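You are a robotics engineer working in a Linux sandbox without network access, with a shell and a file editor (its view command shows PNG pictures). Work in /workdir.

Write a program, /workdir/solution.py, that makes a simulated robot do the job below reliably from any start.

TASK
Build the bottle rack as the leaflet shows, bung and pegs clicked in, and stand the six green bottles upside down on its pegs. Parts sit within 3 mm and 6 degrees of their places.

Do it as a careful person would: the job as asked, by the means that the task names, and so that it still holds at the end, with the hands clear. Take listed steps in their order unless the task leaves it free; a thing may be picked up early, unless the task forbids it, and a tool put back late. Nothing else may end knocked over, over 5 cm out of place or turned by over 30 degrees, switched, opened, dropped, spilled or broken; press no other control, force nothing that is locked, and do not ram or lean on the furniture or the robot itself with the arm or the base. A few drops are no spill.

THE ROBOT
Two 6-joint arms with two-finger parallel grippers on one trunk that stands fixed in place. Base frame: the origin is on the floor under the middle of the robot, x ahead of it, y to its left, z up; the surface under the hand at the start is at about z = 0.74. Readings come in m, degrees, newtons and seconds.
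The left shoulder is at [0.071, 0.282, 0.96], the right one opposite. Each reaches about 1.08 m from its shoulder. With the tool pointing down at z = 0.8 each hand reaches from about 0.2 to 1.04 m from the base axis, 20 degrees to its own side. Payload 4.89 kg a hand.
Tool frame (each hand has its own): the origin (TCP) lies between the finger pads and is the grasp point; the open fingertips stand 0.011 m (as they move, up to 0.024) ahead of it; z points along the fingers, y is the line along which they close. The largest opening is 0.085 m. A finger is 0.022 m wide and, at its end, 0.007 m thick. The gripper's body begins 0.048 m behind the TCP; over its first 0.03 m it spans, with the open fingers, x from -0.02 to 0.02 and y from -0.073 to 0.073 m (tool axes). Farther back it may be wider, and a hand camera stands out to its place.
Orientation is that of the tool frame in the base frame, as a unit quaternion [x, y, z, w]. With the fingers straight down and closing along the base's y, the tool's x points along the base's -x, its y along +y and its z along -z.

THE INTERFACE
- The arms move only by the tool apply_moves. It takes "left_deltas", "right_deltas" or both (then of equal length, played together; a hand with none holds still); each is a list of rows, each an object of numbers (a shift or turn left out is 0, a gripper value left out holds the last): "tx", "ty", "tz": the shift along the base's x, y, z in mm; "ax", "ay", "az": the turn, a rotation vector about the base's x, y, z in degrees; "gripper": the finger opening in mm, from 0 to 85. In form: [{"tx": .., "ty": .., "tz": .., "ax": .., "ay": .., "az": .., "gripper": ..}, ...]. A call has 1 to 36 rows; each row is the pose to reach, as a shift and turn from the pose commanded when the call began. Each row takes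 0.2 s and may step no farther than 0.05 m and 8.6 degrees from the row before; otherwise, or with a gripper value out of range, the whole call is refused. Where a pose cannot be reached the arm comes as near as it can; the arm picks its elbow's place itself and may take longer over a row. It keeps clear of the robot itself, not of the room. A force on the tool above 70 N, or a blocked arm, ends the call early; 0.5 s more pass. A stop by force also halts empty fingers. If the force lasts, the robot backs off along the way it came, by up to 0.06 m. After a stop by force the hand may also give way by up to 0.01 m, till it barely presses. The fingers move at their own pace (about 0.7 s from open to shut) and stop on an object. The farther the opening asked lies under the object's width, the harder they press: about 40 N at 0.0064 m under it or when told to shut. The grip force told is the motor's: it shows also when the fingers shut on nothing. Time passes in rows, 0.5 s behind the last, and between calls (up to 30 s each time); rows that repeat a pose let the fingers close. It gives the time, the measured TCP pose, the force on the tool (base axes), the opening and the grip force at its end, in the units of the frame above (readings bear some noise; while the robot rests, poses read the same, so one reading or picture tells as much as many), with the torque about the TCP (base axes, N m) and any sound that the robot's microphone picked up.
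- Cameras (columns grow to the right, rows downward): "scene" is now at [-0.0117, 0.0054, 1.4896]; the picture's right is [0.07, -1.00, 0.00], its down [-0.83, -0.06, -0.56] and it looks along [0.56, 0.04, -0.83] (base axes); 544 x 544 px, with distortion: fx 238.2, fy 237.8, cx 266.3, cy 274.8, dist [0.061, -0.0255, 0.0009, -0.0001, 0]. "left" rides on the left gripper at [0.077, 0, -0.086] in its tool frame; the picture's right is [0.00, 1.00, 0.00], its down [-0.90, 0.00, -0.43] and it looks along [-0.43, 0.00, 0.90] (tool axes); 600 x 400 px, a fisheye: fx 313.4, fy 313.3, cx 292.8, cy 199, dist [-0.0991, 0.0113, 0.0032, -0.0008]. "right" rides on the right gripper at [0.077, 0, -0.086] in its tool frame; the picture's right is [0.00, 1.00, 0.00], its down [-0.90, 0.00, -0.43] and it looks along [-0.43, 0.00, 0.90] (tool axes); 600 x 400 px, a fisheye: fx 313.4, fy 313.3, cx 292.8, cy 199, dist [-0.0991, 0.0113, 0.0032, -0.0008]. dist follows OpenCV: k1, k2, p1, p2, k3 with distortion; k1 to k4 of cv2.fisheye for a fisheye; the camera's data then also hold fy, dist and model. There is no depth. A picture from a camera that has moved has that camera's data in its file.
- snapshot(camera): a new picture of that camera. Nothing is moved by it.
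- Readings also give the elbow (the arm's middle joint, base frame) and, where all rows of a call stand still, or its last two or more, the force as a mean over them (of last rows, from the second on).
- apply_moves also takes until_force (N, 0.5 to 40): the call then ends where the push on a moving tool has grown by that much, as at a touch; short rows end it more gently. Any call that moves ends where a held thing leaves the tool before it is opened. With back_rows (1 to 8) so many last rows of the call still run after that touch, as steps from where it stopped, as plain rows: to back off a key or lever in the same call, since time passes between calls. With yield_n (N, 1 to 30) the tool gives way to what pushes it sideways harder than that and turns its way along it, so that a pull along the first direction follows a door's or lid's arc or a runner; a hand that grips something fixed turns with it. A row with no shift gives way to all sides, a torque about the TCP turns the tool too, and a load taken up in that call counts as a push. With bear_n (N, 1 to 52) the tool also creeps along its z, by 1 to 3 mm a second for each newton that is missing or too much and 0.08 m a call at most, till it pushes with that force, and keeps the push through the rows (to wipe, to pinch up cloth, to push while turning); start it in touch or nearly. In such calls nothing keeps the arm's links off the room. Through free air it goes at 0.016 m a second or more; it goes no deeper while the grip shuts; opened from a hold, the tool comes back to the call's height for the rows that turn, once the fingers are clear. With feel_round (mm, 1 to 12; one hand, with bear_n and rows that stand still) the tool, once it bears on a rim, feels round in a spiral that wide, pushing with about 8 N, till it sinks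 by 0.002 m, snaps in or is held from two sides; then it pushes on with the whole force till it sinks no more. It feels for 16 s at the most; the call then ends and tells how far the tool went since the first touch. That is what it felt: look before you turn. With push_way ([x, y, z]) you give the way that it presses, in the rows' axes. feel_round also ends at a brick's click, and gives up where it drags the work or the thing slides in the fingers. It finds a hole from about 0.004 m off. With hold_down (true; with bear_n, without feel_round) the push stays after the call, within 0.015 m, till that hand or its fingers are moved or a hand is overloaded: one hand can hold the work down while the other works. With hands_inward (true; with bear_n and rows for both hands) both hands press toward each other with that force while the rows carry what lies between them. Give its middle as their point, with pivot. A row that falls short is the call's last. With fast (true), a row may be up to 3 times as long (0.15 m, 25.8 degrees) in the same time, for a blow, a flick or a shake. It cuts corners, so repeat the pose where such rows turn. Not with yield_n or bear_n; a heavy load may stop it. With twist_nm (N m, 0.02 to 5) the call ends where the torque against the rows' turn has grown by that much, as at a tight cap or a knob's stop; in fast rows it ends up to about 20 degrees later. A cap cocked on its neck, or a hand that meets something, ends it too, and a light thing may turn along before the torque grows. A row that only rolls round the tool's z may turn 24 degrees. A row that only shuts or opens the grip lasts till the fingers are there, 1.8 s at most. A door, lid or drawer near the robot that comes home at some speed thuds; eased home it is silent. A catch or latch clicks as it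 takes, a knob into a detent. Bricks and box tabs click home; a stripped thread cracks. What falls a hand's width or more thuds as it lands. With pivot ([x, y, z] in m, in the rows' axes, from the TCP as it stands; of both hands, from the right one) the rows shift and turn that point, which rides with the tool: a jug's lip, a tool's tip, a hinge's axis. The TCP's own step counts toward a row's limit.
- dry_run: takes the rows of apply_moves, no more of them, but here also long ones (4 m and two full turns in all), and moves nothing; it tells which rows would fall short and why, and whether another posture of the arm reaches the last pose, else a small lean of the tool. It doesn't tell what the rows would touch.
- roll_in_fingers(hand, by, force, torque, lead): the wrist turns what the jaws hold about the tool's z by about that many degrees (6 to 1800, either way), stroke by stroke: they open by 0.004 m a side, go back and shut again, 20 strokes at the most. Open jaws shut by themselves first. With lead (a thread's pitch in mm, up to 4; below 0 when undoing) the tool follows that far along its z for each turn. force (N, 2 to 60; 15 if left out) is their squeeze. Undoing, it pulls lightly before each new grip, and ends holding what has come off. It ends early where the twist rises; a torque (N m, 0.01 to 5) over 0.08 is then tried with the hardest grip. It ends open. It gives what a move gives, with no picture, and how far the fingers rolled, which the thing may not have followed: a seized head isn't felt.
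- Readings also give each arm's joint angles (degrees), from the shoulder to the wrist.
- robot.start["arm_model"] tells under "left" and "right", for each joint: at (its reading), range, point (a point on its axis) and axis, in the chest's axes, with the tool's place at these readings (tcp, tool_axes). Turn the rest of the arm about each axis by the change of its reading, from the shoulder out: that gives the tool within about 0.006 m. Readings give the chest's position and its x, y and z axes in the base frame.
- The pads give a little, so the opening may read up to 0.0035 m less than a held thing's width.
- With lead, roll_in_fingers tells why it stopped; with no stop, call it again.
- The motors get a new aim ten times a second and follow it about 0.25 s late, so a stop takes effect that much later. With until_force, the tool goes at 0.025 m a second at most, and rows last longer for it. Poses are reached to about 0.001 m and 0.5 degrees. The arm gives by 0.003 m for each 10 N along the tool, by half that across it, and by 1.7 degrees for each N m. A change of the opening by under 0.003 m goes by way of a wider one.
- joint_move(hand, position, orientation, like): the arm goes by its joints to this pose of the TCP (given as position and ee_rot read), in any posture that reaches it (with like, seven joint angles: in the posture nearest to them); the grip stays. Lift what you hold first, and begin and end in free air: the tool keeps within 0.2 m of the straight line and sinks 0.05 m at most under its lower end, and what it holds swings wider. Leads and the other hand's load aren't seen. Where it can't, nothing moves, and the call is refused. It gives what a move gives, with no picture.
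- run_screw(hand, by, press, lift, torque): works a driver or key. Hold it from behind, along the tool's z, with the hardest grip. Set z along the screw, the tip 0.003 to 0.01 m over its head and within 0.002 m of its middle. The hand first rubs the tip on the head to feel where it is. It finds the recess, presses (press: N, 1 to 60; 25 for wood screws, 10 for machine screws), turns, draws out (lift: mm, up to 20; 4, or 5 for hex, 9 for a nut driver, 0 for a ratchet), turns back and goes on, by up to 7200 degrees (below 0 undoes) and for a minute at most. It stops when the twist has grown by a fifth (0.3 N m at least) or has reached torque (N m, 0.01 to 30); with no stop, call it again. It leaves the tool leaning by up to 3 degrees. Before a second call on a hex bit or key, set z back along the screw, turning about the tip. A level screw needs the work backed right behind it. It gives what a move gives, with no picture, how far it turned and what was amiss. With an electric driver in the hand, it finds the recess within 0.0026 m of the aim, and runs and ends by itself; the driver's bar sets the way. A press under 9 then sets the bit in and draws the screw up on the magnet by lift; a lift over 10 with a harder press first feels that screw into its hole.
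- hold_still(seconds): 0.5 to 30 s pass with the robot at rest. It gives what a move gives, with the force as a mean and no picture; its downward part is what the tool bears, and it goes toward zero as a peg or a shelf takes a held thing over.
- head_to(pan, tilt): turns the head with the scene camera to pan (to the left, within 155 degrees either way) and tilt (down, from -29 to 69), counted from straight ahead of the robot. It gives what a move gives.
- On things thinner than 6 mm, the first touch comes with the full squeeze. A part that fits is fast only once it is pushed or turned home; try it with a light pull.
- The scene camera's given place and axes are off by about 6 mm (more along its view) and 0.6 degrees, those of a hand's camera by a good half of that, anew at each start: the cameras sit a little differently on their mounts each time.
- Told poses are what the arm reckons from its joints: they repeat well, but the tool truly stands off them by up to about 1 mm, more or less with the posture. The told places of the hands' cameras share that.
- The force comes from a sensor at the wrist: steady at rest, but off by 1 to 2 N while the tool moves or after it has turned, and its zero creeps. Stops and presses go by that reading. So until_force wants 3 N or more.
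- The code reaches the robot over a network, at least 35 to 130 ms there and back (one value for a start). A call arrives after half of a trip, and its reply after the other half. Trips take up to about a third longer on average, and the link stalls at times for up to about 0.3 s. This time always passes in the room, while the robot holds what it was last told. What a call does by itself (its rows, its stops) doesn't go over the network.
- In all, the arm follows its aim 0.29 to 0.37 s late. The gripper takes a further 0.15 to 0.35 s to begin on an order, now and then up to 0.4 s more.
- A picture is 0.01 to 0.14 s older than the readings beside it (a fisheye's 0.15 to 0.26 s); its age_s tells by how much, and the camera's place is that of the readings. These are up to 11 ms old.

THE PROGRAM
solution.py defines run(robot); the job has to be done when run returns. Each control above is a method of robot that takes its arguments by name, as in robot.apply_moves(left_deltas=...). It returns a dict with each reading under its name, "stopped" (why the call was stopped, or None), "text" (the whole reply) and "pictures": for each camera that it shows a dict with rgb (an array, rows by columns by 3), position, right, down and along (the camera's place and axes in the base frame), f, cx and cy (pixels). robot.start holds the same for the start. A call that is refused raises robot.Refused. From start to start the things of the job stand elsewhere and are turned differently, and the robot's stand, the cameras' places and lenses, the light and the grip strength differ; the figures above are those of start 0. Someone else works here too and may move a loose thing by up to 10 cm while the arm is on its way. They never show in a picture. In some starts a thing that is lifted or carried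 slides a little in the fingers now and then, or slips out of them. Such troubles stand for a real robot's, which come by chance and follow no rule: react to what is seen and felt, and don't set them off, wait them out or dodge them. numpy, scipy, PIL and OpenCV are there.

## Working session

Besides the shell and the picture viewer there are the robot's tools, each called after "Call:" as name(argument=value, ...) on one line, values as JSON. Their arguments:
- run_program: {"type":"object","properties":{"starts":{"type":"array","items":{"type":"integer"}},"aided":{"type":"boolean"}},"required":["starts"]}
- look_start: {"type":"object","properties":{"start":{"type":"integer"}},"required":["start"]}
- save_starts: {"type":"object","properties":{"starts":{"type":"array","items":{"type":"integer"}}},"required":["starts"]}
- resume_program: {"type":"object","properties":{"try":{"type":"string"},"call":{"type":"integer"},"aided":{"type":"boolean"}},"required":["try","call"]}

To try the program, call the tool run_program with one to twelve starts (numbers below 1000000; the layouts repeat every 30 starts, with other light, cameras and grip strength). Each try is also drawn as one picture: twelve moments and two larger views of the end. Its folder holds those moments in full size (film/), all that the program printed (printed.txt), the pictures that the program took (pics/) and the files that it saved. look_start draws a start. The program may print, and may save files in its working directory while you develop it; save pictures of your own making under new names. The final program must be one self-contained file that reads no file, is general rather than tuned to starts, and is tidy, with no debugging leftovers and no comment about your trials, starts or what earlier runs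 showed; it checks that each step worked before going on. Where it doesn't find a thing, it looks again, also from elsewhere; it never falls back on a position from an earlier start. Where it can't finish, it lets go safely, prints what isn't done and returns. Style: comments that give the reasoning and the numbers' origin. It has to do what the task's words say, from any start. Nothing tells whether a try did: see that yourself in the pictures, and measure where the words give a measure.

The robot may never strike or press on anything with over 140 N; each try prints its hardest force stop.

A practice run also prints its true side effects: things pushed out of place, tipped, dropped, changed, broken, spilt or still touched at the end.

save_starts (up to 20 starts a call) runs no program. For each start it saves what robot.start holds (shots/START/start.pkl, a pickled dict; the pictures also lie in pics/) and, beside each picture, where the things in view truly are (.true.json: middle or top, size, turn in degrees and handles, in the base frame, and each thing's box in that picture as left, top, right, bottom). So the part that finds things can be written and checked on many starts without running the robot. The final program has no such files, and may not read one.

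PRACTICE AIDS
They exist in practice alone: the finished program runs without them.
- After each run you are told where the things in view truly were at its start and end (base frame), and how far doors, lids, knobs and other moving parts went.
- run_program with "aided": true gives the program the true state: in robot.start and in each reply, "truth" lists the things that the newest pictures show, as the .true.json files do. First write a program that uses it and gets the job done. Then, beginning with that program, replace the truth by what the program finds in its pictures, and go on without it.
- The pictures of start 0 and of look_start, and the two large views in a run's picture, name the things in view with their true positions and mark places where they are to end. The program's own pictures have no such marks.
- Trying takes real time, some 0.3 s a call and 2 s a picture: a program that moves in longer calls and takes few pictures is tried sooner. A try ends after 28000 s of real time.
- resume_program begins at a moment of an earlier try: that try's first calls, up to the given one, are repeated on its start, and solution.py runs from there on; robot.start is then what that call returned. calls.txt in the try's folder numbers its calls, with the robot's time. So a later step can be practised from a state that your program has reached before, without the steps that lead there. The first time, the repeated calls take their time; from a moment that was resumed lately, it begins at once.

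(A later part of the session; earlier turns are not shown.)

```bash
cd /workdir && cat src/g_job.py | head -420
```

```text
# Ways to take and to put things

# The width at which a thing is taken, the opening to come with, the rise from which the fingers clear it,
# whether work can go on with this grip or the thing must be put down first, and the (cost, pose) options.
Grip = namedtuple("Grip", "width opening rise direct poses")
LET_GO = 0.012                        # by so much the fingers open from a thing that they have put down


def upright_grip(thing, width, opening, rise, floor, lead, slants, direct=True):
    """A grip from above, with the pads' lowest corner at floor over the thing's foot and its axis
    crossing the pads by lead ahead of the TCP. The first of the slants is preferred. A rail may be
    taken a little off its middle, to keep the knuckles from a neighbour."""
    yaws, shifts = ((0, 180), (0, 0.02, -0.02, 0.04, -0.04)) if thing.kind is RAIL else (range(0, 360, 10), (0,))
    poses = []
    for slant, yaw, shift in itertools.product(slants, yaws, shifts):
        sine, cosine = np.sin(np.radians(slant)), np.cos(np.radians(slant))
        point = thing.at((shift, 0, floor + (fingertip(width) - lead) * cosine + 0.011 * abs(sine)))
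        axes = thing.axes @ axes_of(pose_at(point, yaw, slant))
        poses.append((2 * slants.index(slant) + 50 * abs(shift), pose_of(point - lead * axes[:, 2], axes)))
    return Grip(width, opening, rise, direct, poses)


def fallen_grip(thing, width, opening, rise, heights, depth, slants=(-150, 150)):
    """A grip across a fallen thing at one of the heights along its axis, with the pads' lowest corner by up to
    depth under it. The slants count from its axis: the smaller they are, the easier it is to stand it up."""
    poses = []
    for height, yaw, slant in itertools.product(heights, (0, 180), range(slants[0], slants[1] + 1, 5)):
        point = thing.along(height)
        axes = thing.axes @ axes_of(pose_at(point, yaw, slant))
        sine, cosine = axes[2, 0], -axes[2, 2]
        if cosine < 0.5:
            continue
        inset = min(0.018, min(depth, point[2] - thing.lowest - 0.002) / (cosine + abs(sine)))
        tcp = point - axes @ (-np.sign(sine) * np.clip(0.011 - inset, 0, 0.02 * abs(sine)), 0, fingertip(width) - inset)
        palm = np.c_[tcp + [(0.02, 0, -0.048), (-0.02, 0, -0.048)] @ axes.T, (0, 0)]
        if clearance(palm, thing.spheres()) > 0:
            poses.append((abs(slant) / 20 + 3 * (1 - cosine) + 3 * heights.index(height), pose_of(tcp, axes)))
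    return Grip(width, opening, rise, False, poses)


def rail_grips(rail):
    if rail.tilt < 50:
        return [upright_grip(rail, 0.046, opening, 0.05, 0.007, 0.016, (0, 15, -15), rail.tilt < 1)
                for opening in ((0.054,) if rail.tilt < 1 else (0.07, 0.054))]
    if rail.tilt > 130:
        # With a slant of 30 degrees it can be handed over just like a bottle, which turns it.
        as_it_lies = Thing(RAIL, rail.along(0.014), rail.axes @ about("x", 180))
        return [upright_grip(as_it_lies, 0.046, 0.064, 0.05, 0.002, 0.016, (30,)),
                upright_grip(as_it_lies, 0.046, 0.056, 0.05, 0.005, 0.016, (0, 15, -15), False)]
    side = np.sign(rail.axes[2, 1])
    as_it_lies = Thing(RAIL, rail.at((0, -side * 0.023, 0.007)), rail.axes @ about("x", -90 * side))
    return [upright_grip(as_it_lies, 0.014, 0.04, 0.05, 0.03, 0.016, (0, 15, -15), False)]


def grips_for(thing):
    """The ways to take a thing as it stands or lies, the best first."""
    if thing.kind is RAIL:
        return rail_grips(thing)
    if thing.tilt < 20:
        # The slant takes the palm off the top of a peg or bottle, and gives the camera a view of its foot.
        how = {BUNG: (0.0125, 0.04, 0.04, 0.0125, 0.012, (0, 15, 25)),      # by its knob
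               PEG: (0.015, 0.04, 0.065, 0.034, 0.0, (25, 15, 35)),
               BOTTLE: (0.026, 0.06, 0.05, 0.1265, 0.007, (30,))}           # by its neck
        return [upright_grip(thing, *how[thing.kind])]
    if thing.kind is BOTTLE:
        return [fallen_grip(thing, 0.056, 0.074, 0.08, (0.07,), 0.026, (-70, 60)),
                fallen_grip(thing, 0.056, 0.07, 0.08, (0.08,), 0.026, (65, 85)),
                fallen_grip(thing, 0.056, 0.064, 0.08, (0.06, 0.08, 0.04, 0.015), 0.01)]
    if thing.kind is PEG:
        # The upper half of its foot stands out above a rail or a rim that its shaft lies against.
        return [fallen_grip(thing, 0.015, 0.03, 0.05, (0.038,), 0.01, (-60, 50)),
                fallen_grip(thing, 0.015, 0.026, 0.05, (0.034,), 0.01, (-120, 120)),
                fallen_grip(thing, 0.03, 0.042, 0.05, (0.006,), 0.005),
                fallen_grip(thing, 0.03, 0.042, 0.05, (0.006,), -0.0005)]
    # The bung is taken by its flange or, being as long as it is wide, in whatever way there is room for.
    anyhow = [upright_grip(Thing(BUNG, np.r_[thing.middle[:2] + shift, thing.lowest]), 0.022, 0.038, 0.04, 0.003, 0.016,
                           (0, 20, 35), False) for shift in 0.005 * np.array([(0, 0), (1, 0), (-1, 0), (0, 1), (0, -1)])]
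    return [fallen_grip(thing, 0.022, 0.036, 0.04, (0.0085,), 0.007, (-most, most)) for most in (40, 70, 150)] + anyhow


def placings(load, wanted, cost=0.0):
    """The (cost, pose) options that bring a load to where it is wanted, as it sits in the fingers now. Close over
    the table the hand can only lean so far; a rail then drops flat from the tilt that is left, and the bung
    either stands or topples into a new try."""
    leans = {BUNG: [(45, 20, 360), (45, 0, 360), (20, 10, 360)], RAIL: [(40, 45, 55)]}.get(wanted.kind, [(90, 10, 2)])
    turns = range(0, 360, 180 if wanted.kind is RAIL else 360 if 20 < wanted.tilt < 160 else 10)
    for (slant, swing, tolerance), turn in itertools.product(leans, turns):
        exact = pose_of(np.zeros(3), about("z", turn) @ wanted.axes @ load.held.axes.T)
        pose = np.r_[exact[:4], np.clip(exact[4:], (-slant, -swing), (slant, swing))]
        tilt, carried = np.linalg.norm(exact - pose), load.held.carried(pose[:3], axes_of(pose))
        if tilt <= tolerance:
            resting = carried.put_on(np.r_[wanted.middle[:2], wanted.lowest])
            yield cost + tilt / 5, shifted(pose, resting.foot - carried.foot)


# The job


class Job:
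    """Works through the leaflet one move at a time. Each move is chosen from what the hands hold
    and the seats lack, so after a setback the work goes on from whatever state the pictures show."""

    def __init__(self, robot):
        self.robot = robot
        self.arms = self.left, self.right = Arm(robot, "left"), Arm(robot, "right")
        self.bench = Bench(self.arms)
        self.focus = None             # the place of the latest work
        self.misfits = set()          # (thing, seat) pairs that went home without a click
        self.fumbles = []             # numbers of the grips that have failed since one held
        self.push = 15                # N; twice what a click takes

    def build(self):
        moves, troubled, most_done = 0, False, 0
        # Trying every peg on a stud takes up to 11 moves, and getting a fallen thing back about 8.
        while moves < 45:
            empty = [[seat for seat in step if seat.thing is None] for step in self.bench.steps.values()]
            moves, done = moves + 1, len(self.bench.seats) - sum(map(len, empty))
            if done > most_done:
                moves, most_done = 0, done
                self.bench.doubted.clear()
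            try:
                if troubled:
                    self.recover()
                    troubled = False
                elif self.bench.missing() and self.bench.surveys < 2:
                    self.bench.survey()
                elif any(empty):
                    self.advance(next(filter(None, empty)))
                else:
                    self.bench.inspect(self.bench.pan.thing.foot)
                    if all(seat.thing for seat in self.bench.seats):
                        return
            except (Setback, self.robot.Refused) as setback:
                print("Setback: %s." % setback)
                troubled = True

    def recover(self):
        """Let what fell come to rest, free the empty hands, and see how things stand."""
        reply = self.robot.hold_still(seconds=3)
        for arm in self.arms:
            arm.read(reply)
            arm.take_measured_pose()
            arm.has_lost_load()
        for thing in [thing for thing in self.bench.things if thing.lost]:
            self.bench.things.remove(thing)
            self.focus = thing.middle
        self.free_empty_hands()
        if self.focus is None:
            self.bench.survey()
        else:
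            self.bench.inspect(self.focus)

    def free_empty_hands(self):
        """Open the fingers from whatever they have caught, and draw back a hand that reaches in sideways."""
        for arm in self.arms:
            if not arm.load and arm.gap < 0.08:
                arm.release(arm.gap + 0.015)
            if not arm.load and abs(arm.pose[5]) > 45:
                arm.move(shifted(arm.pose, (0, arm.side * 0.08, 0)))

    def advance(self, seats):
        """Make the next move toward filling one of these seats, the farthest first."""
        if PAN in self.bench.missing():
            raise Setback("the pan is not in sight")
        seats = sorted(seats, key=lambda seat: -apart(seat.wanted().foot, self.right.base))

        def seats_for(thing):
            return [seat for seat in seats if seat.kind is thing.kind and (thing, seat) not in self.misfits]

        useless = [arm for arm in self.arms if arm.load and (arm.makeshift or not seats_for(arm.load.thing))]
        if useless:
            self.set_down(useless[0])
        elif self.right.load:
            seat = seats_for(self.right.load.thing)[0]
            {BUNG: self.click_in, RAIL: self.lay_rail, PEG: self.click_in, BOTTLE: self.stand_on_peg}[seat.kind](seat)
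        elif self.left.load:
            self.hand_over()
        else:
            if self.misfits and not any(map(seats_for, self.bench.loose())):
                self.misfits.clear()
                self.push = min(self.push + 5, 30)
            self.fetch(seats[0].kind, list(filter(seats_for, self.bench.loose())))

    def approach(self, arm, target, options, gap, rise):
        """Bring the hand by the rise over the best of the poses that options() gives, with room to open
        to the gap, and measure the target and the load from there. Returns that pose as corrected."""
        for _ in range(3):
            pose = arm.choose(options(), gap, rise, self.bench.besides(target))
            if pose is None:
                raise Setback("the %s hand has no room or no reach" % arm.name)
            self.focus = pose[:3]
            self.bench.make_way_for(arm, pose)
            arm.travel(shifted(pose, UP * rise), self.bench.things, None if arm.load else gap)
            view = arm.look()
            if arm.load:
                arm.measure_load(view, self.bench.besides(arm.load.thing))
            self.bench.confirm(target, view)
            corrected = min((option for _, option in options()), default=pose, key=lambda option:
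                            angle_between(axes_of(option), axes_of(pose)) + 1000 * apart(option, pose))
            corrected[3] = pose[3] + wrap(corrected[3] - pose[3])
            if apart(corrected, pose) < 0.006:
                return corrected
        raise Setback("the measures under the %s hand do not settle" % arm.name)

    def fetch(self, kind, fitting):
        """Pick up what has fallen, since it may lie in the way, or else the nearest of the fitting
        things. If none of them can be got at, pick up a neighbour that hems them in."""
        loose = [thing for thing in self.bench.loose() if thing.kind not in (PAN, LEAFLET)]
        needed = [thing for thing in loose if thing.tilt > 1]
        needed += sorted((thing for thing in fitting if thing not in needed),
                         key=lambda thing: (not thing.tumbled, apart(thing.foot, self.bench.pan.thing.foot)))
        neighbours = [thing for thing in loose
                      if thing not in needed and clearance(thing.spheres(), spheres_of(needed)) < 0.05]
        for thing in needed + neighbours:
            if thing.tumbled and thing.kind in (BUNG, PEG):
                self.bench.examine(thing)
            self.bench.hemmed = needed if thing in neighbours else []
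            if self.take(thing):
                return
        raise Setback("no %s is within sight and reach" % kind.name)

    def take(self, thing):
        """Lift a thing, if there is room and reach. What the hand that needs it cannot get,
        the other one takes, to put it down in a better place. Grips that failed are tried last."""
        user, helper = self.arms if thing.kind is BOTTLE or thing.kind is RAIL and thing.tilt > 130 else self.arms[::-1]
        grips, others = grips_for(thing), self.bench.besides(thing)
        for number, arm in itertools.product(sorted(range(len(grips)), key=self.fumbles.count), (user, helper)):
            width, opening, rise, direct, poses = grips[number]
            pose = arm.choose(poses, opening, rise, others)
            if pose is None:
                continue
            arm.makeshift = arm is helper or not direct or bool(self.bench.hemmed)
            load = Load(thing, thing.relative_to(pose[:3], axes_of(pose)), width)
            if arm.makeshift and arm.choose(self.ways_down(load), width + LET_GO, 0.04, others) is None:
                continue
            pose = self.approach(arm, thing, lambda: grips_for(thing)[number].poses, opening, rise)
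            self.fumbles.append(number)
            if arm.lower(pose, 8) > 0.005:
                raise Setback("something is in the way of the %s hand" % arm.name)
            arm.grip(thing, width)
            arm.lift(rise)
            self.fumbles.clear()
            return True
        return False

    def ways_down(self, load):
        return [option for cost, place in self.bench.resting_places(load.thing)
                for option in placings(load, place, cost)]

    def set_down(self, arm):
        """Put the load on a free place near by, upright if the grip allows."""
        thing, opening = arm.load.thing, arm.load.gap + LET_GO
        pose = self.approach(arm, None, lambda: self.ways_down(arm.load), opening, 0.04)
        if arm.lower(shifted(pose, -UP * 0.006), 4) > 0.025:
            raise Setback("something is in the way of a %s" % thing.kind.name)
        arm.release(opening)
        thing.become(min((place for _, place in self.bench.resting_places(thing)),
                         key=lambda place: 1000 * apart(place.foot, thing.foot) + abs(place.tilt - thing.tilt)))
        thing.tumbled = arm.makeshift
        arm.lift(0.06)

    def click_in(self, seat):
        """Press the bung or a peg home. Pegs look alike but do not each catch on every stud, so one that goes
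        down in silence is drawn off again. One that stays high has missed: the chamfers take in 2 mm."""
        arm, thing = self.right, self.right.load.thing
        for nudge in ((0, 0), (0.002, 0), (-0.002, 0), (0, 0.002), (0, -0.002)):
            pose = self.approach(arm, seat.base.thing, lambda: placings(arm.load, seat.wanted()), 0.035, 0.05)
            arm.clicked = False
            arm.move_exactly(shifted(pose, about("z", pose[3]) @ (*nudge, 0.013)))      # studs are 9 mm high
            arm.play([arm.pose], settle=12, bear_n=self.push, push_way=[0, 0, -1])
            if arm.clicked:
                self.let_go_in(seat, 0.035)
                return
            home = thing.kind is PEG and arm.position[2] - pose[2] < 0.004
            arm.lift(0.03)
            if home:
                break
        self.misfits.add((thing, seat))

    def let_go_in(self, seat, opening):
        seat.thing = self.right.load.thing
        self.right.release(opening)
        seat.thing.become(seat.wanted())
        self.right.lift(0.05, settle=1)

    def lay_rail(self, seat):
        """Lower a rail between its ribs, whose chamfers take in 3 mm. It counts as seated once pictures show it so."""
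        arm, rail = self.right, self.right.load.thing
        pose = self.approach(arm, seat.base.thing, lambda: placings(arm.load, seat.wanted()), 0.056, 0.04)
        arm.move_exactly(shifted(pose, UP * 0.017))
        if arm.lower(shifted(pose, -UP * 0.003), 8) > 0.012:
            raise Setback("something is in the way of a rail")
        arm.release(0.056)
        rail.become(seat.wanted())
        arm.lift(0.04)
        self.bench.inspect(self.bench.pan.thing.foot)
        if seat.thing is None:
            raise Setback("a rail has not gone down between its ribs")

    def hand_over(self):
        """Pass a bottle, or a rail that has overturned, from the left hand to the right, level and above the
        rack. Both close vertically, since a bottle's weight would turn it between pads that closed sideways."""
        left, right, thing = self.left, self.right, self.left.load.thing
        # Over the table, within the left arm's reach, and 20 degrees off the right wrist's singularity.
        self.focus = place = np.array([np.clip(self.bench.pan.thing.foot[0], 0.52, 0.6), 0.1, 1.02])
        left.travel(pose_at(place + UP * 0.1, 110, 30), self.bench.things)
        right.travel(pose_at(place + (0, -0.37, 0.04), 0, 30), self.bench.things, 0.085)
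        left.move(pose_at(place, 180, 30, 90))
        left.makeshift = True      # if this fails, a new grip is more promising than a repeat
        if thing.kind is BOTTLE:
            right.move(pose_at(thing.along(-0.068), 0, 30, 90), settle=2)
            seen = fit(thing, [right.look()], (2, 5, 1, 1, 0, 4), blur=8, pivot=left.position)
            if not seen.convincing:
                raise Setback("the bottle in the left hand is not where it should be")
            thing.become(seen)
            point, width = thing.along(0.012), 0.056
        else:
            # As deep as the left hand's fingers and beside them, on the side of the rail's middle.
            to_middle = thing.along(0.007) - place
            point, width = place + (np.copysign(0.04, to_middle[0]), 2 * to_middle[1], 0), 0.046
            right.move(pose_at(point - (0, 0.08, 0), 0, 30, 90))
        right.move_exactly(pose_at(point, 0, 30, 90))
        right.makeshift = thing.kind is RAIL
        right.grip(thing, width)
        left.release(0.06)
        left.move(shifted(left.pose, (0, 0.08, 0)))
        self.bench.make_way_for(right)
        right.move(pose_at(place + (0, -0.17, 0.09), 0, 30))

    def stand_on_peg(self, seat):
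        """Lower a bottle over its peg until its mouth is felt to land, and see that it stays when let go."""
        arm, bottle = self.right, self.right.load.thing
        pose = self.approach(arm, seat.base.thing, lambda: placings(arm.load, seat.wanted()), 0.068, 0.09)
        arm.move_exactly(shifted(pose, UP * 0.076))      # the peg reaches 67 mm into the bottle
        arm.lower(shifted(pose, -UP * 0.016), 6)
        # Its length in the fingers is only known to 7 mm, being seen end-on.
        if not -0.014 < arm.position[2] - pose[2] < 0.012:
            arm.move(shifted(pose, UP * 0.09), 0.01)
            raise Setback("a bottle has not landed on the foot of its peg")
        self.let_go_in(seat, 0.068)
        if arm.look().lacks(bottle, self.bench.besides(bottle)):
            seat.thing, bottle.lost = None, True
            raise Setback("a bottle has not stayed on its peg")

    def finish(self):
        """Put down what the hands hold, take them clear, and tell how far the job got."""
        for arm in self.arms:
            for way in (self.set_down, self.set_down, self.set_down_below):
                with contextlib.suppress(Setback, self.robot.Refused):
                    if arm.load:
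                        way(arm)
        with contextlib.suppress(Setback, self.robot.Refused):
            self.free_empty_hands()
            self.bench.make_way_for()
        undone = [name for name, seats in self.bench.steps.items() if not all(seat.thing for seat in seats)]
        print("Not done: %s." % ", ".join(undone) if undone else "The rack is built and holds the six bottles.")

    @staticmethod
    def set_down_below(arm):
        arm.lower(shifted(arm.pose, UP * (TABLE_Z - arm.load.thing.lowest)), 4)
        arm.release(arm.load.gap + LET_GO)


def run(robot):
    job = Job(robot)
    job.build()
    job.finish()
```

```bash
cd /workdir && cat src/c_vision.py
```

```text
# Seeing


def ramp(values, low, high):
    return np.clip((values - low) / (high - low), 0, 1)


def sample(image, pixels):
    """Bilinear lookup at a rows-by-columns array of pixel places; zero outside the picture."""
    return cv2.remap(image, pixels.astype(np.float32), None, cv2.INTER_LINEAR)


class View:
    """One picture of a hand's camera, with its place and the cue maps derived from it."""

    def __init__(self, picture, tcp, tool_axes, gap):
        self.tool = tcp, tool_axes
        self.origin = np.array(picture["position"])
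        self.axes = np.array([picture[name] for name in ("right", "down", "along")]).T
        self.told = tool_axes.T @ (self.origin - tcp), tool_axes.T @ self.axes
        self.focal = np.array([picture["f"], picture["fy"]])
        self.centre = np.array([picture["cx"], picture["cy"]])
        self.distortion = np.r_[np.array(picture["dist"])[::-1], 1.0]
        self.hand = [tcp + piece @ tool_axes.T for piece in hand_pieces(gap)]
        # Ratios of colours do not change with exposure; the 12 keeps the grain out of black.
        self.image = cv2.GaussianBlur(np.float32(picture["rgb"]), (0, 0), 0.7) + 12
        red, green, blue = np.log(self.image).transpose(2, 0, 1)
        # Warm or cool light leaves this measure alone: glass has 0.45, pegs -0.45, all else within 0.1 of zero.
        greenness = green - (red + blue) / 2
        # This one it shifts, so the table's blue is told halfway between the brightest parts and the bluest.
        blueness = blue - red
        divide = (np.median(blueness[green >= np.percentile(green, 90)]) + np.percentile(blueness, 92)) / 2
        # Counting blueness as brightness sets the black bung off from the table as well as from a tray.
        # From close by, the bung and its shadow span up to 80 pixels.
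        darkness = cv2.morphologyEx(blue + blueness, cv2.MORPH_BLACKHAT, np.ones((81, 81), np.uint8))
        self.cues = {"red": ramp(-greenness, 0.12, 0.35),
                     "green": ramp(np.minimum(greenness, green - blue), 0.1, 0.25),
                     "blue": np.float32(blueness > divide),
                     "dark": ramp(darkness, 0.5, 1.0) * ramp(np.maximum(red, green) - blue, 0.5, 0.3)}

    def calibrate(self, pads):
        """Place the camera so that the pads, which seem to stand as given in the tool frame, stand true."""
        (tcp, tool_axes), (origin, axes) = self.tool, self.told
        self.origin = tcp + tool_axes @ pads.axes.T @ (origin - pads.foot)
        self.axes = tool_axes @ pads.axes.T @ axes

    def project(self, points):
        local = (points - self.origin) @ self.axes
        radius = np.hypot(local[..., 0], local[..., 1]) + 1e-9
        angle = np.minimum(np.arctan2(radius, local[..., 2]), 1.5)
        scale = angle * np.polyval(self.distortion, angle ** 2) / radius
        return self.centre + self.focal * local[..., :2] * scale[..., None]

    def faces(self, thing):
        return unit(thing.middle - self.origin) @ self.axes[:, 2] > 0.4

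    def rim(self, piece):
        """Points on a convex piece's outline, some four pixels apart, and their outward normals."""
        rays = piece - self.origin
        ahead = unit(rays.mean(0))
        across = unit(np.cross(self.axes[:, 1], ahead))
        flat = rays @ np.c_[across, np.cross(ahead, across)] / np.maximum(rays @ ahead, 1e-3)[:, None]
        corners = piece[cv2.convexHull(np.float32(flat), returnPoints=False)[:, 0]]
        sides = np.roll(corners, -1, 0) - corners
        normals = np.cross(sides, corners - self.origin)
        sizes = np.linalg.norm(normals, axis=1) + 1e-12
        ends = np.r_[0, np.cumsum(self.focal[0] * sizes / ((corners + sides / 2 - self.origin) ** 2).sum(1))]
        count = int(np.clip(ends[-1] / 4, 16, 400))
        place = np.interp((np.arange(count) + 0.5) * ends[-1] / count, ends, np.arange(len(ends)))
        side = place.astype(int)
        return corners[side] + (place - side)[:, None] * sides[side], (normals / sizes[:, None])[side]

    def cover(self, pieces):
        mask = np.zeros(self.image.shape[:2], np.float32)
        for piece in pieces:
            cv2.fillPoly(mask, [np.int32(self.project(self.rim(piece)[0]) * 16)], 1.0, shift=4)
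        return mask

    def silhouette(self, things):
        return self.cover([piece for thing in things if self.faces(thing) for piece in thing.pieces()])

    def clear(self, things):
        """Where the picture shows something other than the lens's border, the hand and these things."""
        lens = np.zeros(self.image.shape[:2], np.float32)
        cv2.circle(lens, tuple(int(c) for c in self.centre), int(0.98 * self.focal[0]), 1.0, -1)
        free = lens * (1 - self.cover(self.hand)) * (1 - self.silhouette(things))
        return cv2.erode(free, np.ones((5, 5), np.uint8), borderValue=0)

    def clear_for(self, thing, others):
        """Where nothing hides the thing or, being of its kind, blends with it."""
        def in_the_way(other):
            if other.kind not in ROUND:
                return other.foot[2] > thing.foot[2] + 0.008
            nearer = np.linalg.norm(other.middle - self.origin) < np.linalg.norm(thing.middle - self.origin)
            return nearer or other.kind is thing.kind or thing.kind not in ROUND
        return self.clear(filter(in_the_way, others))

    def colour_in(self, thing, clear):
        """How many of the thing's pixels show its colour, and how many are in sight."""
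        inside = self.silhouette([thing]) * clear
        return np.array([(inside * self.cues[thing.kind.cue]).sum(), inside.sum()])

    def lacks(self, thing, others):
        """Whether a bung, peg or bottle is plainly not where it is believed to be."""
        clear = self.clear_for(thing, others)
        coloured, in_sight = self.colour_in(thing, clear)
        return sample(clear, self.project(thing.spheres()[None, :, :3])).mean() > 0.5 and coloured < 0.35 * in_sight

    def edges(self, thing, clear, reach):
        """For each visible point of the thing's outline: its place, its normal, a pixel's size there, how
        much the picture looks like that outline at each pixel step along the normal, whether it is a
        telltale, and its share of the whole outline."""
        rims = [self.rim(piece) for piece in thing.pieces()]
        points, normals = (np.vstack(part) for part in zip(*rims))
        # Any two parallel edges look like a rail; only its studs tell or, if they are hidden, its ends.
        studs, ends = np.arange(len(points)) >= len(rims[0][0]), np.abs(normals @ thing.axes[:, 0]) > 0.3
        telltale = (studs if studs.any() else ends) & (thing.kind is RAIL)
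        pixel = np.linalg.norm(points - self.origin, axis=1) / self.focal[0]
        steps = np.arange(-reach - 8, reach + 9)
        pixels = self.project(points[:, None] + steps[:, None] * (normals * pixel[:, None])[:, None])
        cue, colour = thing.kind.cue, sample(self.image, pixels)
        rise = np.gradient(colour, axis=1) / (colour.mean((1, 2), keepdims=True) + 1)
        # The divisors are the relative change per pixel that counts as half an edge; grain makes 0.01.
        if cue == "dark":
            contrast = np.maximum(rise[..., 2], 0) / 0.14
        elif cue == "light":
            contrast = np.maximum(-rise[..., 0], 0) / 0.07
        else:
            contrast = np.abs(rise).max(2) / 0.05
        response = contrast ** 2 / (1 + contrast ** 2)
        # Thinning puts a strong edge, which saturates over several pixels, at its steepest place.
        steepest = ndimage.maximum_filter1d(contrast, 3, axis=1)
        response *= (contrast / (steepest + 1e-6)) ** 3
        if cue == "plain":
            # A rail's top is featureless, so an edge that lies beyond another belongs to its shadow.
            passed = np.maximum.accumulate(response * (contrast >= steepest), axis=1)
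            response[~studs, 2:] *= 1 - passed[~studs, :-2]
        elif cue in ("red", "green"):
            # Glass mirrors its surroundings where the view grazes it, so other edges count too, but less.
            fading = ramp(-np.gradient(sample(self.cues[cue], pixels), axis=1), 0.05, 0.4)
            response = np.maximum(fading, response * (0.6 if cue == "green" else 0.35))
        free = sample(clear, pixels)
        outer = np.ones(len(points), bool)
        if thing.kind in ROUND:
            outer = sample(self.silhouette([thing]), pixels)[:, steps == 2].ravel() < 0.5
        shown = outer & (free[:, steps == 0].ravel() > 0.5)
        parts = points, normals, pixel, (response * free)[:, 8:-8], telltale, outer / max(outer.sum(), 1)
        return [part[shown] for part in parts]


def fit(guess, views, spread, others=(), blur=4.0, pivot=None, frame=np.eye(3)):
    """Move a thing's model until its outline lies on the pictures' edges. The spread says how far
    the guess may be off: mm along and degrees about the frame's axes. Edges attract from about blur
    pixels at first, and from one pixel in the end. The result tells how many whole outlines were in
    sight (seen), and how well edges and colour agree with them (match, 0 to 1)."""
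    pivot = guess.middle if pivot is None else pivot
    scale = np.r_[np.array(spread[:3]) / 1000, np.radians(spread[3:])]
    views = [view for view in views if view.faces(guess)]
    clears = [view.clear_for(guess, others) for view in views]
    change, thing = np.zeros(7), Thing(guess.kind, guess.foot, guess.axes)
    if not views:
        return thing
    for width in np.geomspace(blur, 1.0, 4).tolist() + [1.0]:
        reach = int(2.5 * width + 2)
        steps = np.arange(-reach, reach + 1)
        found = [view.edges(thing, clear, reach) for view, clear in zip(views, clears)]
        points, normals, pixel, response, telltale, share = (np.concatenate(part) for part in zip(*found))
        # The seventh unknown lets the outline swell by half a pixel or so, as glare and blur make it do.
        slope = np.c_[np.c_[normals @ frame, np.cross(points - pivot, normals) @ frame] * scale / pixel[:, None],
                      np.full(len(points), 0.5)]
        offset = slope[:, :6] @ change[:6]
        for _ in range(5):
            pull = response * np.exp(-0.5 * ((steps - (slope @ change - offset)[:, None]) / width) ** 2)
            total = pull.sum(1) + 1e-9
            # Each point is good to half a pixel, but eight neighbours err alike and count as one.
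            weight = total / (total + 0.5) / (8 * 0.5 ** 2 * width)
            change = np.linalg.solve(np.eye(7) + slope.T * weight @ slope,
                                     slope.T @ (weight * (pull @ steps / total + offset)))
        turn = Rotation.from_rotvec(frame @ (change[3:6] * scale[3:])).as_matrix()
        thing = guess.carried(pivot + frame @ (change[:3] * scale[:3]) - turn @ pivot, turn)
    on_edge = ramp(pull.max(1), 0.1, 0.4)
    thing.seen, thing.match = float(share.sum()), float(on_edge[~telltale].sum() / max((~telltale).sum(), 8))
    if telltale.any():
        thing.match *= min(1.0, 0.3 + float(on_edge[telltale].mean()))
    if guess.kind.cue in views[0].cues:
        coloured, in_sight = sum(view.colour_in(thing, clear) for view, clear in zip(views, clears))
        thing.match *= float(coloured / (in_sight + 1))
    return thing


def best_fit(guesses, *arguments, **options):
    """The best of several fits; the first guess is the likeliest, so the others must do clearly better."""
    fits = [fit(guess, *arguments, **options) for guess in guesses]
    return max(fits, key=lambda thing: thing.match + 0.03 * (thing is fits[0]))


def refit(thing, view, others):
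    """Measure anew where a thing stands on what it rests on; it is found from about 10 mm off."""
    turn = 0 if thing.kind in ROUND and not 20 < thing.tilt < 160 else 6 if thing.kind in ROUND else 1
    guesses = [Thing(thing.kind, thing.foot + about("z", thing.yaw) @ (x, y, 0), thing.axes)
               for x, y in [(0, 0)] + [(x, y) for x in (0.004, -0.004) for y in (0.004, -0.004)]]
    return best_fit(guesses, [view], (3, 3, 0, 0, 0, turn), others, blur=2.5 if thing.kind is RAIL else 5)


def seeming_pads(views):
    """Where one hand's open pads seem to be in the tool frame. The camera sits some 4 mm off its told
    place, while the pads' true place is known, so this is the camera's calibration."""
    views = [copy.copy(view) for view in views]
    for view in views:
        (view.origin, view.axes), view.hand = view.told, hand_pieces(0.085)[2:]
    guesses = [Thing(PADS, (0, y, z)) for y in (0, -0.004, 0.004) for z in (0, -0.006, 0.006)]
    return best_fit(guesses, views, (4, 4, 4, 0.2, 0.2, 0.2), blur=6)


def rest(thing, views, others):
    """Put a thing on the table or on a tray's or the pan's floor, by the colour round it, or on a rail that it
    stands over. Parallax tells a height to 2 % of the distance; what is higher than that rests on something else."""
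    reach = thing.kind.radius + 0.007
    ring = np.array([thing.middle + about("z", yaw) @ (reach, 0, 0) for yaw in range(0, 360, 15)])
    if thing.kind is RAIL:
        ring = thing.at([(x, y, 0) for x in np.linspace(-0.12, 0.12, 12) for y in (reach, -reach)])
    ring[:, 2] = TABLE_Z
    votes, voters = poll(views, "blue", ring[None], [thing] + [other for other in others if other.kind in ROUND])
    floor = TABLE_Z + FLOOR * (votes.sum() < 0.4 * voters.sum())
    for rail in others:
        over = all(abs((thing.middle - rail.foot) @ rail.axes)[:2] < (0.13, 0.022))
        if over and rail.kind is RAIL and rail.tilt < 1 and (thing.kind is BUNG or thing.tilt < 1):
            floor = rail.foot[2] + PEG_SEAT_Z
    if thing.lowest - floor < 0.02 * min(np.linalg.norm(view.origin - thing.middle) for view in views):
        thing.foot = thing.foot + UP * (floor - thing.lowest)
    return thing


def grid(area, step, height):
    """Points over the area (x0, y0, x1, y1) at a height above the table."""
    x, y = np.meshgrid(np.arange(area[0], area[2], step), np.arange(area[1], area[3], step), indexing="ij")
    return np.float32(np.dstack([x, y, np.full_like(x, TABLE_Z + height)]))


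def poll(views, cue, points, hiding):
    """In how many pictures each point shows the cue, and in how many it is in sight."""
    votes, voters = 0, 0
    for view in views:
        clear, pixels = view.clear(hiding), view.project(points.reshape(-1, *points.shape[-2:]))
        votes, voters = votes + sample(view.cues[cue] * clear, pixels), voters + sample(clear, pixels)
    return votes.reshape(points.shape[:-1]), voters.reshape(points.shape[:-1])


def vote(*question):
    """The share of the pictures, counted as two at least, in which each point shows the cue."""
    votes, voters = poll(*question)
    return votes / (np.maximum(voters, 2) + 0.2)


def overlaps(thing, others):
    rivals = [other for other in others if other.kind is thing.kind or {other.kind, thing.kind} <= set(ROUND)]
    return clearance(thing.spheres(), spheres_of(rivals)) < (-0.008 if thing.kind in ROUND else -0.003)


def flat_guesses(kind, views, area, others, roll=0):
    """The likeliest places of a flat thing that lies with this roll. The pictures' edges are laid on a map
    of the table, as unit complex numbers at twice their angle so that contrast does not matter, and the
    thing's outline is slid over that map at each yaw."""
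    model = Thing(kind, np.zeros(3), about("x", roll))
    model = model.put_on(np.zeros(3)) if roll else model
    step, edge_height = 0.0025, model.pieces()[0][:, 2].min()
    points = grid(area, step, edge_height + FLOOR * (kind is RAIL))
    edges, voters = 0, 0
    for view in views:
        pixels = view.project(points)
        clear = sample(view.clear([other for other in others if other.kind in ROUND]), pixels)
        clear = cv2.erode(clear, np.ones((7, 7), np.uint8))
        logs = cv2.GaussianBlur(sample(np.log(view.image), pixels), (0, 0), 0.8)
        doubled = ((np.gradient(logs, axis=0) + 1j * np.gradient(logs, axis=1)) ** 2).mean(2)
        edges, voters = edges + clear * doubled / (np.abs(doubled) + 0.04 ** 2), voters + clear
    edges = edges / np.maximum(voters, 1.5)
    half = int(np.linalg.norm(kind.points[:, :2], axis=1).max() / step) + 3
    score, best_yaw = np.zeros(edges.shape), np.zeros(edges.shape)
    # The leaflet faces its reader; the others look alike after half a turn.
    for yaw in range(-45, 46, 2) if kind is LEAFLET else range(-90, 90, 2):
        drawing = np.zeros((2 * half + 1, 2 * half + 1), np.uint8)
        for number, piece in enumerate(model.pieces()):
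            hull = cv2.convexHull(np.int32(((piece @ about("z", yaw).T)[:, 1::-1] / step + half) * 16))
            cv2.fillConvexPoly(drawing, hull, 0 if number else 255, cv2.LINE_AA, shift=4)
        drawing = cv2.GaussianBlur(np.float32(drawing), (0, 0), 0.7)
        outline = (np.gradient(drawing, axis=0) + 1j * np.gradient(drawing, axis=1)) ** 2
        outline /= np.abs(outline).sum()
        agreement = sum(cv2.filter2D(np.float32(part(edges)), -1, np.float32(part(outline)),
                                     borderType=cv2.BORDER_CONSTANT) for part in (np.real, np.imag))
        best_yaw[agreement > score] = yaw
        score = np.maximum(score, agreement)
    peaks = np.argwhere((score == ndimage.maximum_filter(score, int(kind.radius / step / 2) + 1)) & (score > 0.1))
    peaks = sorted(map(tuple, peaks), key=lambda cell: -score[cell])[:6 if kind is PAN else 20]
    return [model.carried(points[cell] - UP * edge_height, about("z", best_yaw[cell])) for cell in peaks]


def fit_aslant(rail, views, others):
    """Fit a rail that may have come to lie on a rim or on another thing."""
    for rises, blur in (((0.004, 0.012, 0.020), 5), ((0,), 2.5)):
        guesses = [Thing(RAIL, rail.foot + UP * rise, rail.axes) for rise in rises]
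        rail = best_fit(guesses, views, (6, 6, 6, 10, 4, 3), others, blur=blur, frame=rail.axes)
    return rail


def find_flat(kind, views, area, others, count):
    """Up to count pans, rails or leaflets besides the others."""
    spread = {PAN: (5, 5, 0, 0, 0, 2), RAIL: (4, 4, 2, 0, 0, 2), LEAFLET: (10, 20, 0, 0, 1, 3)}[kind]
    fits = [fit(guess, views, spread, others, blur=2.5 if kind is RAIL else 4)
            for guess in flat_guesses(kind, views, area, others)]
    found = []
    while len(found) < count:
        fits = sorted((thing for thing in fits if thing.seen > 1 and not overlaps(thing, others + found)),
                      key=lambda thing: -thing.match)
        best = fits[0] if fits else Thing(kind, np.zeros(3))
        if kind is RAIL and not best.certain:
            guesses = fits[:5]
            for roll in (180, 90, -90):
                guesses += [guess for guess in flat_guesses(kind, views, area, others, roll)
                            if not overlaps(guess, others + found)][:4]
            aslant = [fit_aslant(guess, views, others) for guess in guesses]
            best = max([best] + [thing for thing in aslant if not overlaps(thing, others + found)],
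                       key=lambda thing: thing.match + 0.08 * (thing is best))
        if not best.convincing:
            break
        found.append(best)
    return found


def fit_fallen(kind, cloud, views, others):
    """Fit a thing that may lie in any way within a cloud of points. Tried are: upright, along the cloud's
    longest extent, and level along that of its low part, since a few pictures leave a cloud too tall."""
    low = cloud[cloud[:, 2] < cloud[:, 2].min() + kind.radius]
    lies = [(cloud, UP)]
    if kind is BUNG:
        # It is as wide as it is long. It lies on its flange and plug, on its flange and knob, or on its knob.
        lies += [(low, about("ZY", [yaw, tilt])[:, 2]) for yaw in range(0, 360, 45) for tilt in (57, 108)]
        lies += [(cloud, -UP)]
    else:
        for part, weights in ((cloud, 1), (low, (1, 1, 0))):
            longest = np.linalg.svd((part - part.mean(0)) * weights, full_matrices=False)[2][0]
            lies += [(part, longest), (part, -longest)]
    spread = (10, 10, 10, 15, 15, 15)
    guesses = [Thing(kind, part.mean(0) - way * 0.42 * kind.height, axes_along(way)) for part, way in lies]
    thing = best_fit([fit(guess, views, spread, others, blur=8) for guess in guesses], views, spread, others)
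    thing.axes = axes_along(UP if thing.tilt < 8 else thing.axes[:, 2])
    return thing


def find_round(kind, views, area, others, count):
    """Up to count bungs, pegs or bottles besides the others, standing or fallen. Points in space that
    show the thing's colour in all pictures suggest where to try its model."""
    step = kind.radius / 3
    levels = np.array([grid(area, step, z) for z in np.linspace(FLOOR + step, kind.height + 0.01, 7)])
    untried = np.ones(levels.shape[1:3])
    found, votes = [], None
    for _ in range(count + 10):
        known = others + found
        if votes is None:
            # The leaflet is left out with the known things, as its drawings have the real things' colours.
            votes = vote(views, kind.cue, levels, [other for other in known if other.kind not in (PAN, RAIL)])
        column = ndimage.gaussian_filter(votes.mean(0), 1)
        if kind is BUNG:
            # Shadows are dark too, but not so compact.
            column -= ndimage.gaussian_filter(column, 4)
        column *= untried
        i, j = np.unravel_index(column.argmax(), column.shape)
        if column[i, j] < 0.06 or sum(thing.certain for thing in found) >= count:
            break
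        untried[np.linalg.norm(levels[0] - levels[0, i, j], axis=2) < 1.5 * kind.radius] = 0
        thing = fit(Thing(kind, np.r_[levels[0, i, j, :2], TABLE_Z + FLOOR / 2]), views, (8, 8, 5, 0, 0, 0), known)
        labels = ndimage.label(votes > 0.75 * votes[:, i, j].max())[0]
        near = np.linalg.norm(levels[..., :2] - levels[0, i, j, :2], axis=3) < kind.height
        cloud = levels[near & (labels == labels[:, i, j].max())]
        if thing.match < kind.least_match + 0.25 and len(cloud) > 3:
            fallen = fit_fallen(kind, cloud, views, known)
            thing = fallen if fallen.match > thing.match + 0.08 else thing
        if thing.convincing and thing.seen > 1 and not overlaps(thing, known):
            found.append(thing)
            votes = None
    return sorted(found, key=lambda thing: -thing.match)[:count]


def find(kind, views, area, others, count=1):
    found = (find_round if kind in ROUND else find_flat)(kind, views, area, others, count)
    return [thing if kind in (PAN, LEAFLET) else rest(thing, views, others) for thing in found]


def drain_of(pan):
    return Thing(DRAIN, pan.at(DRAIN_AT))
```

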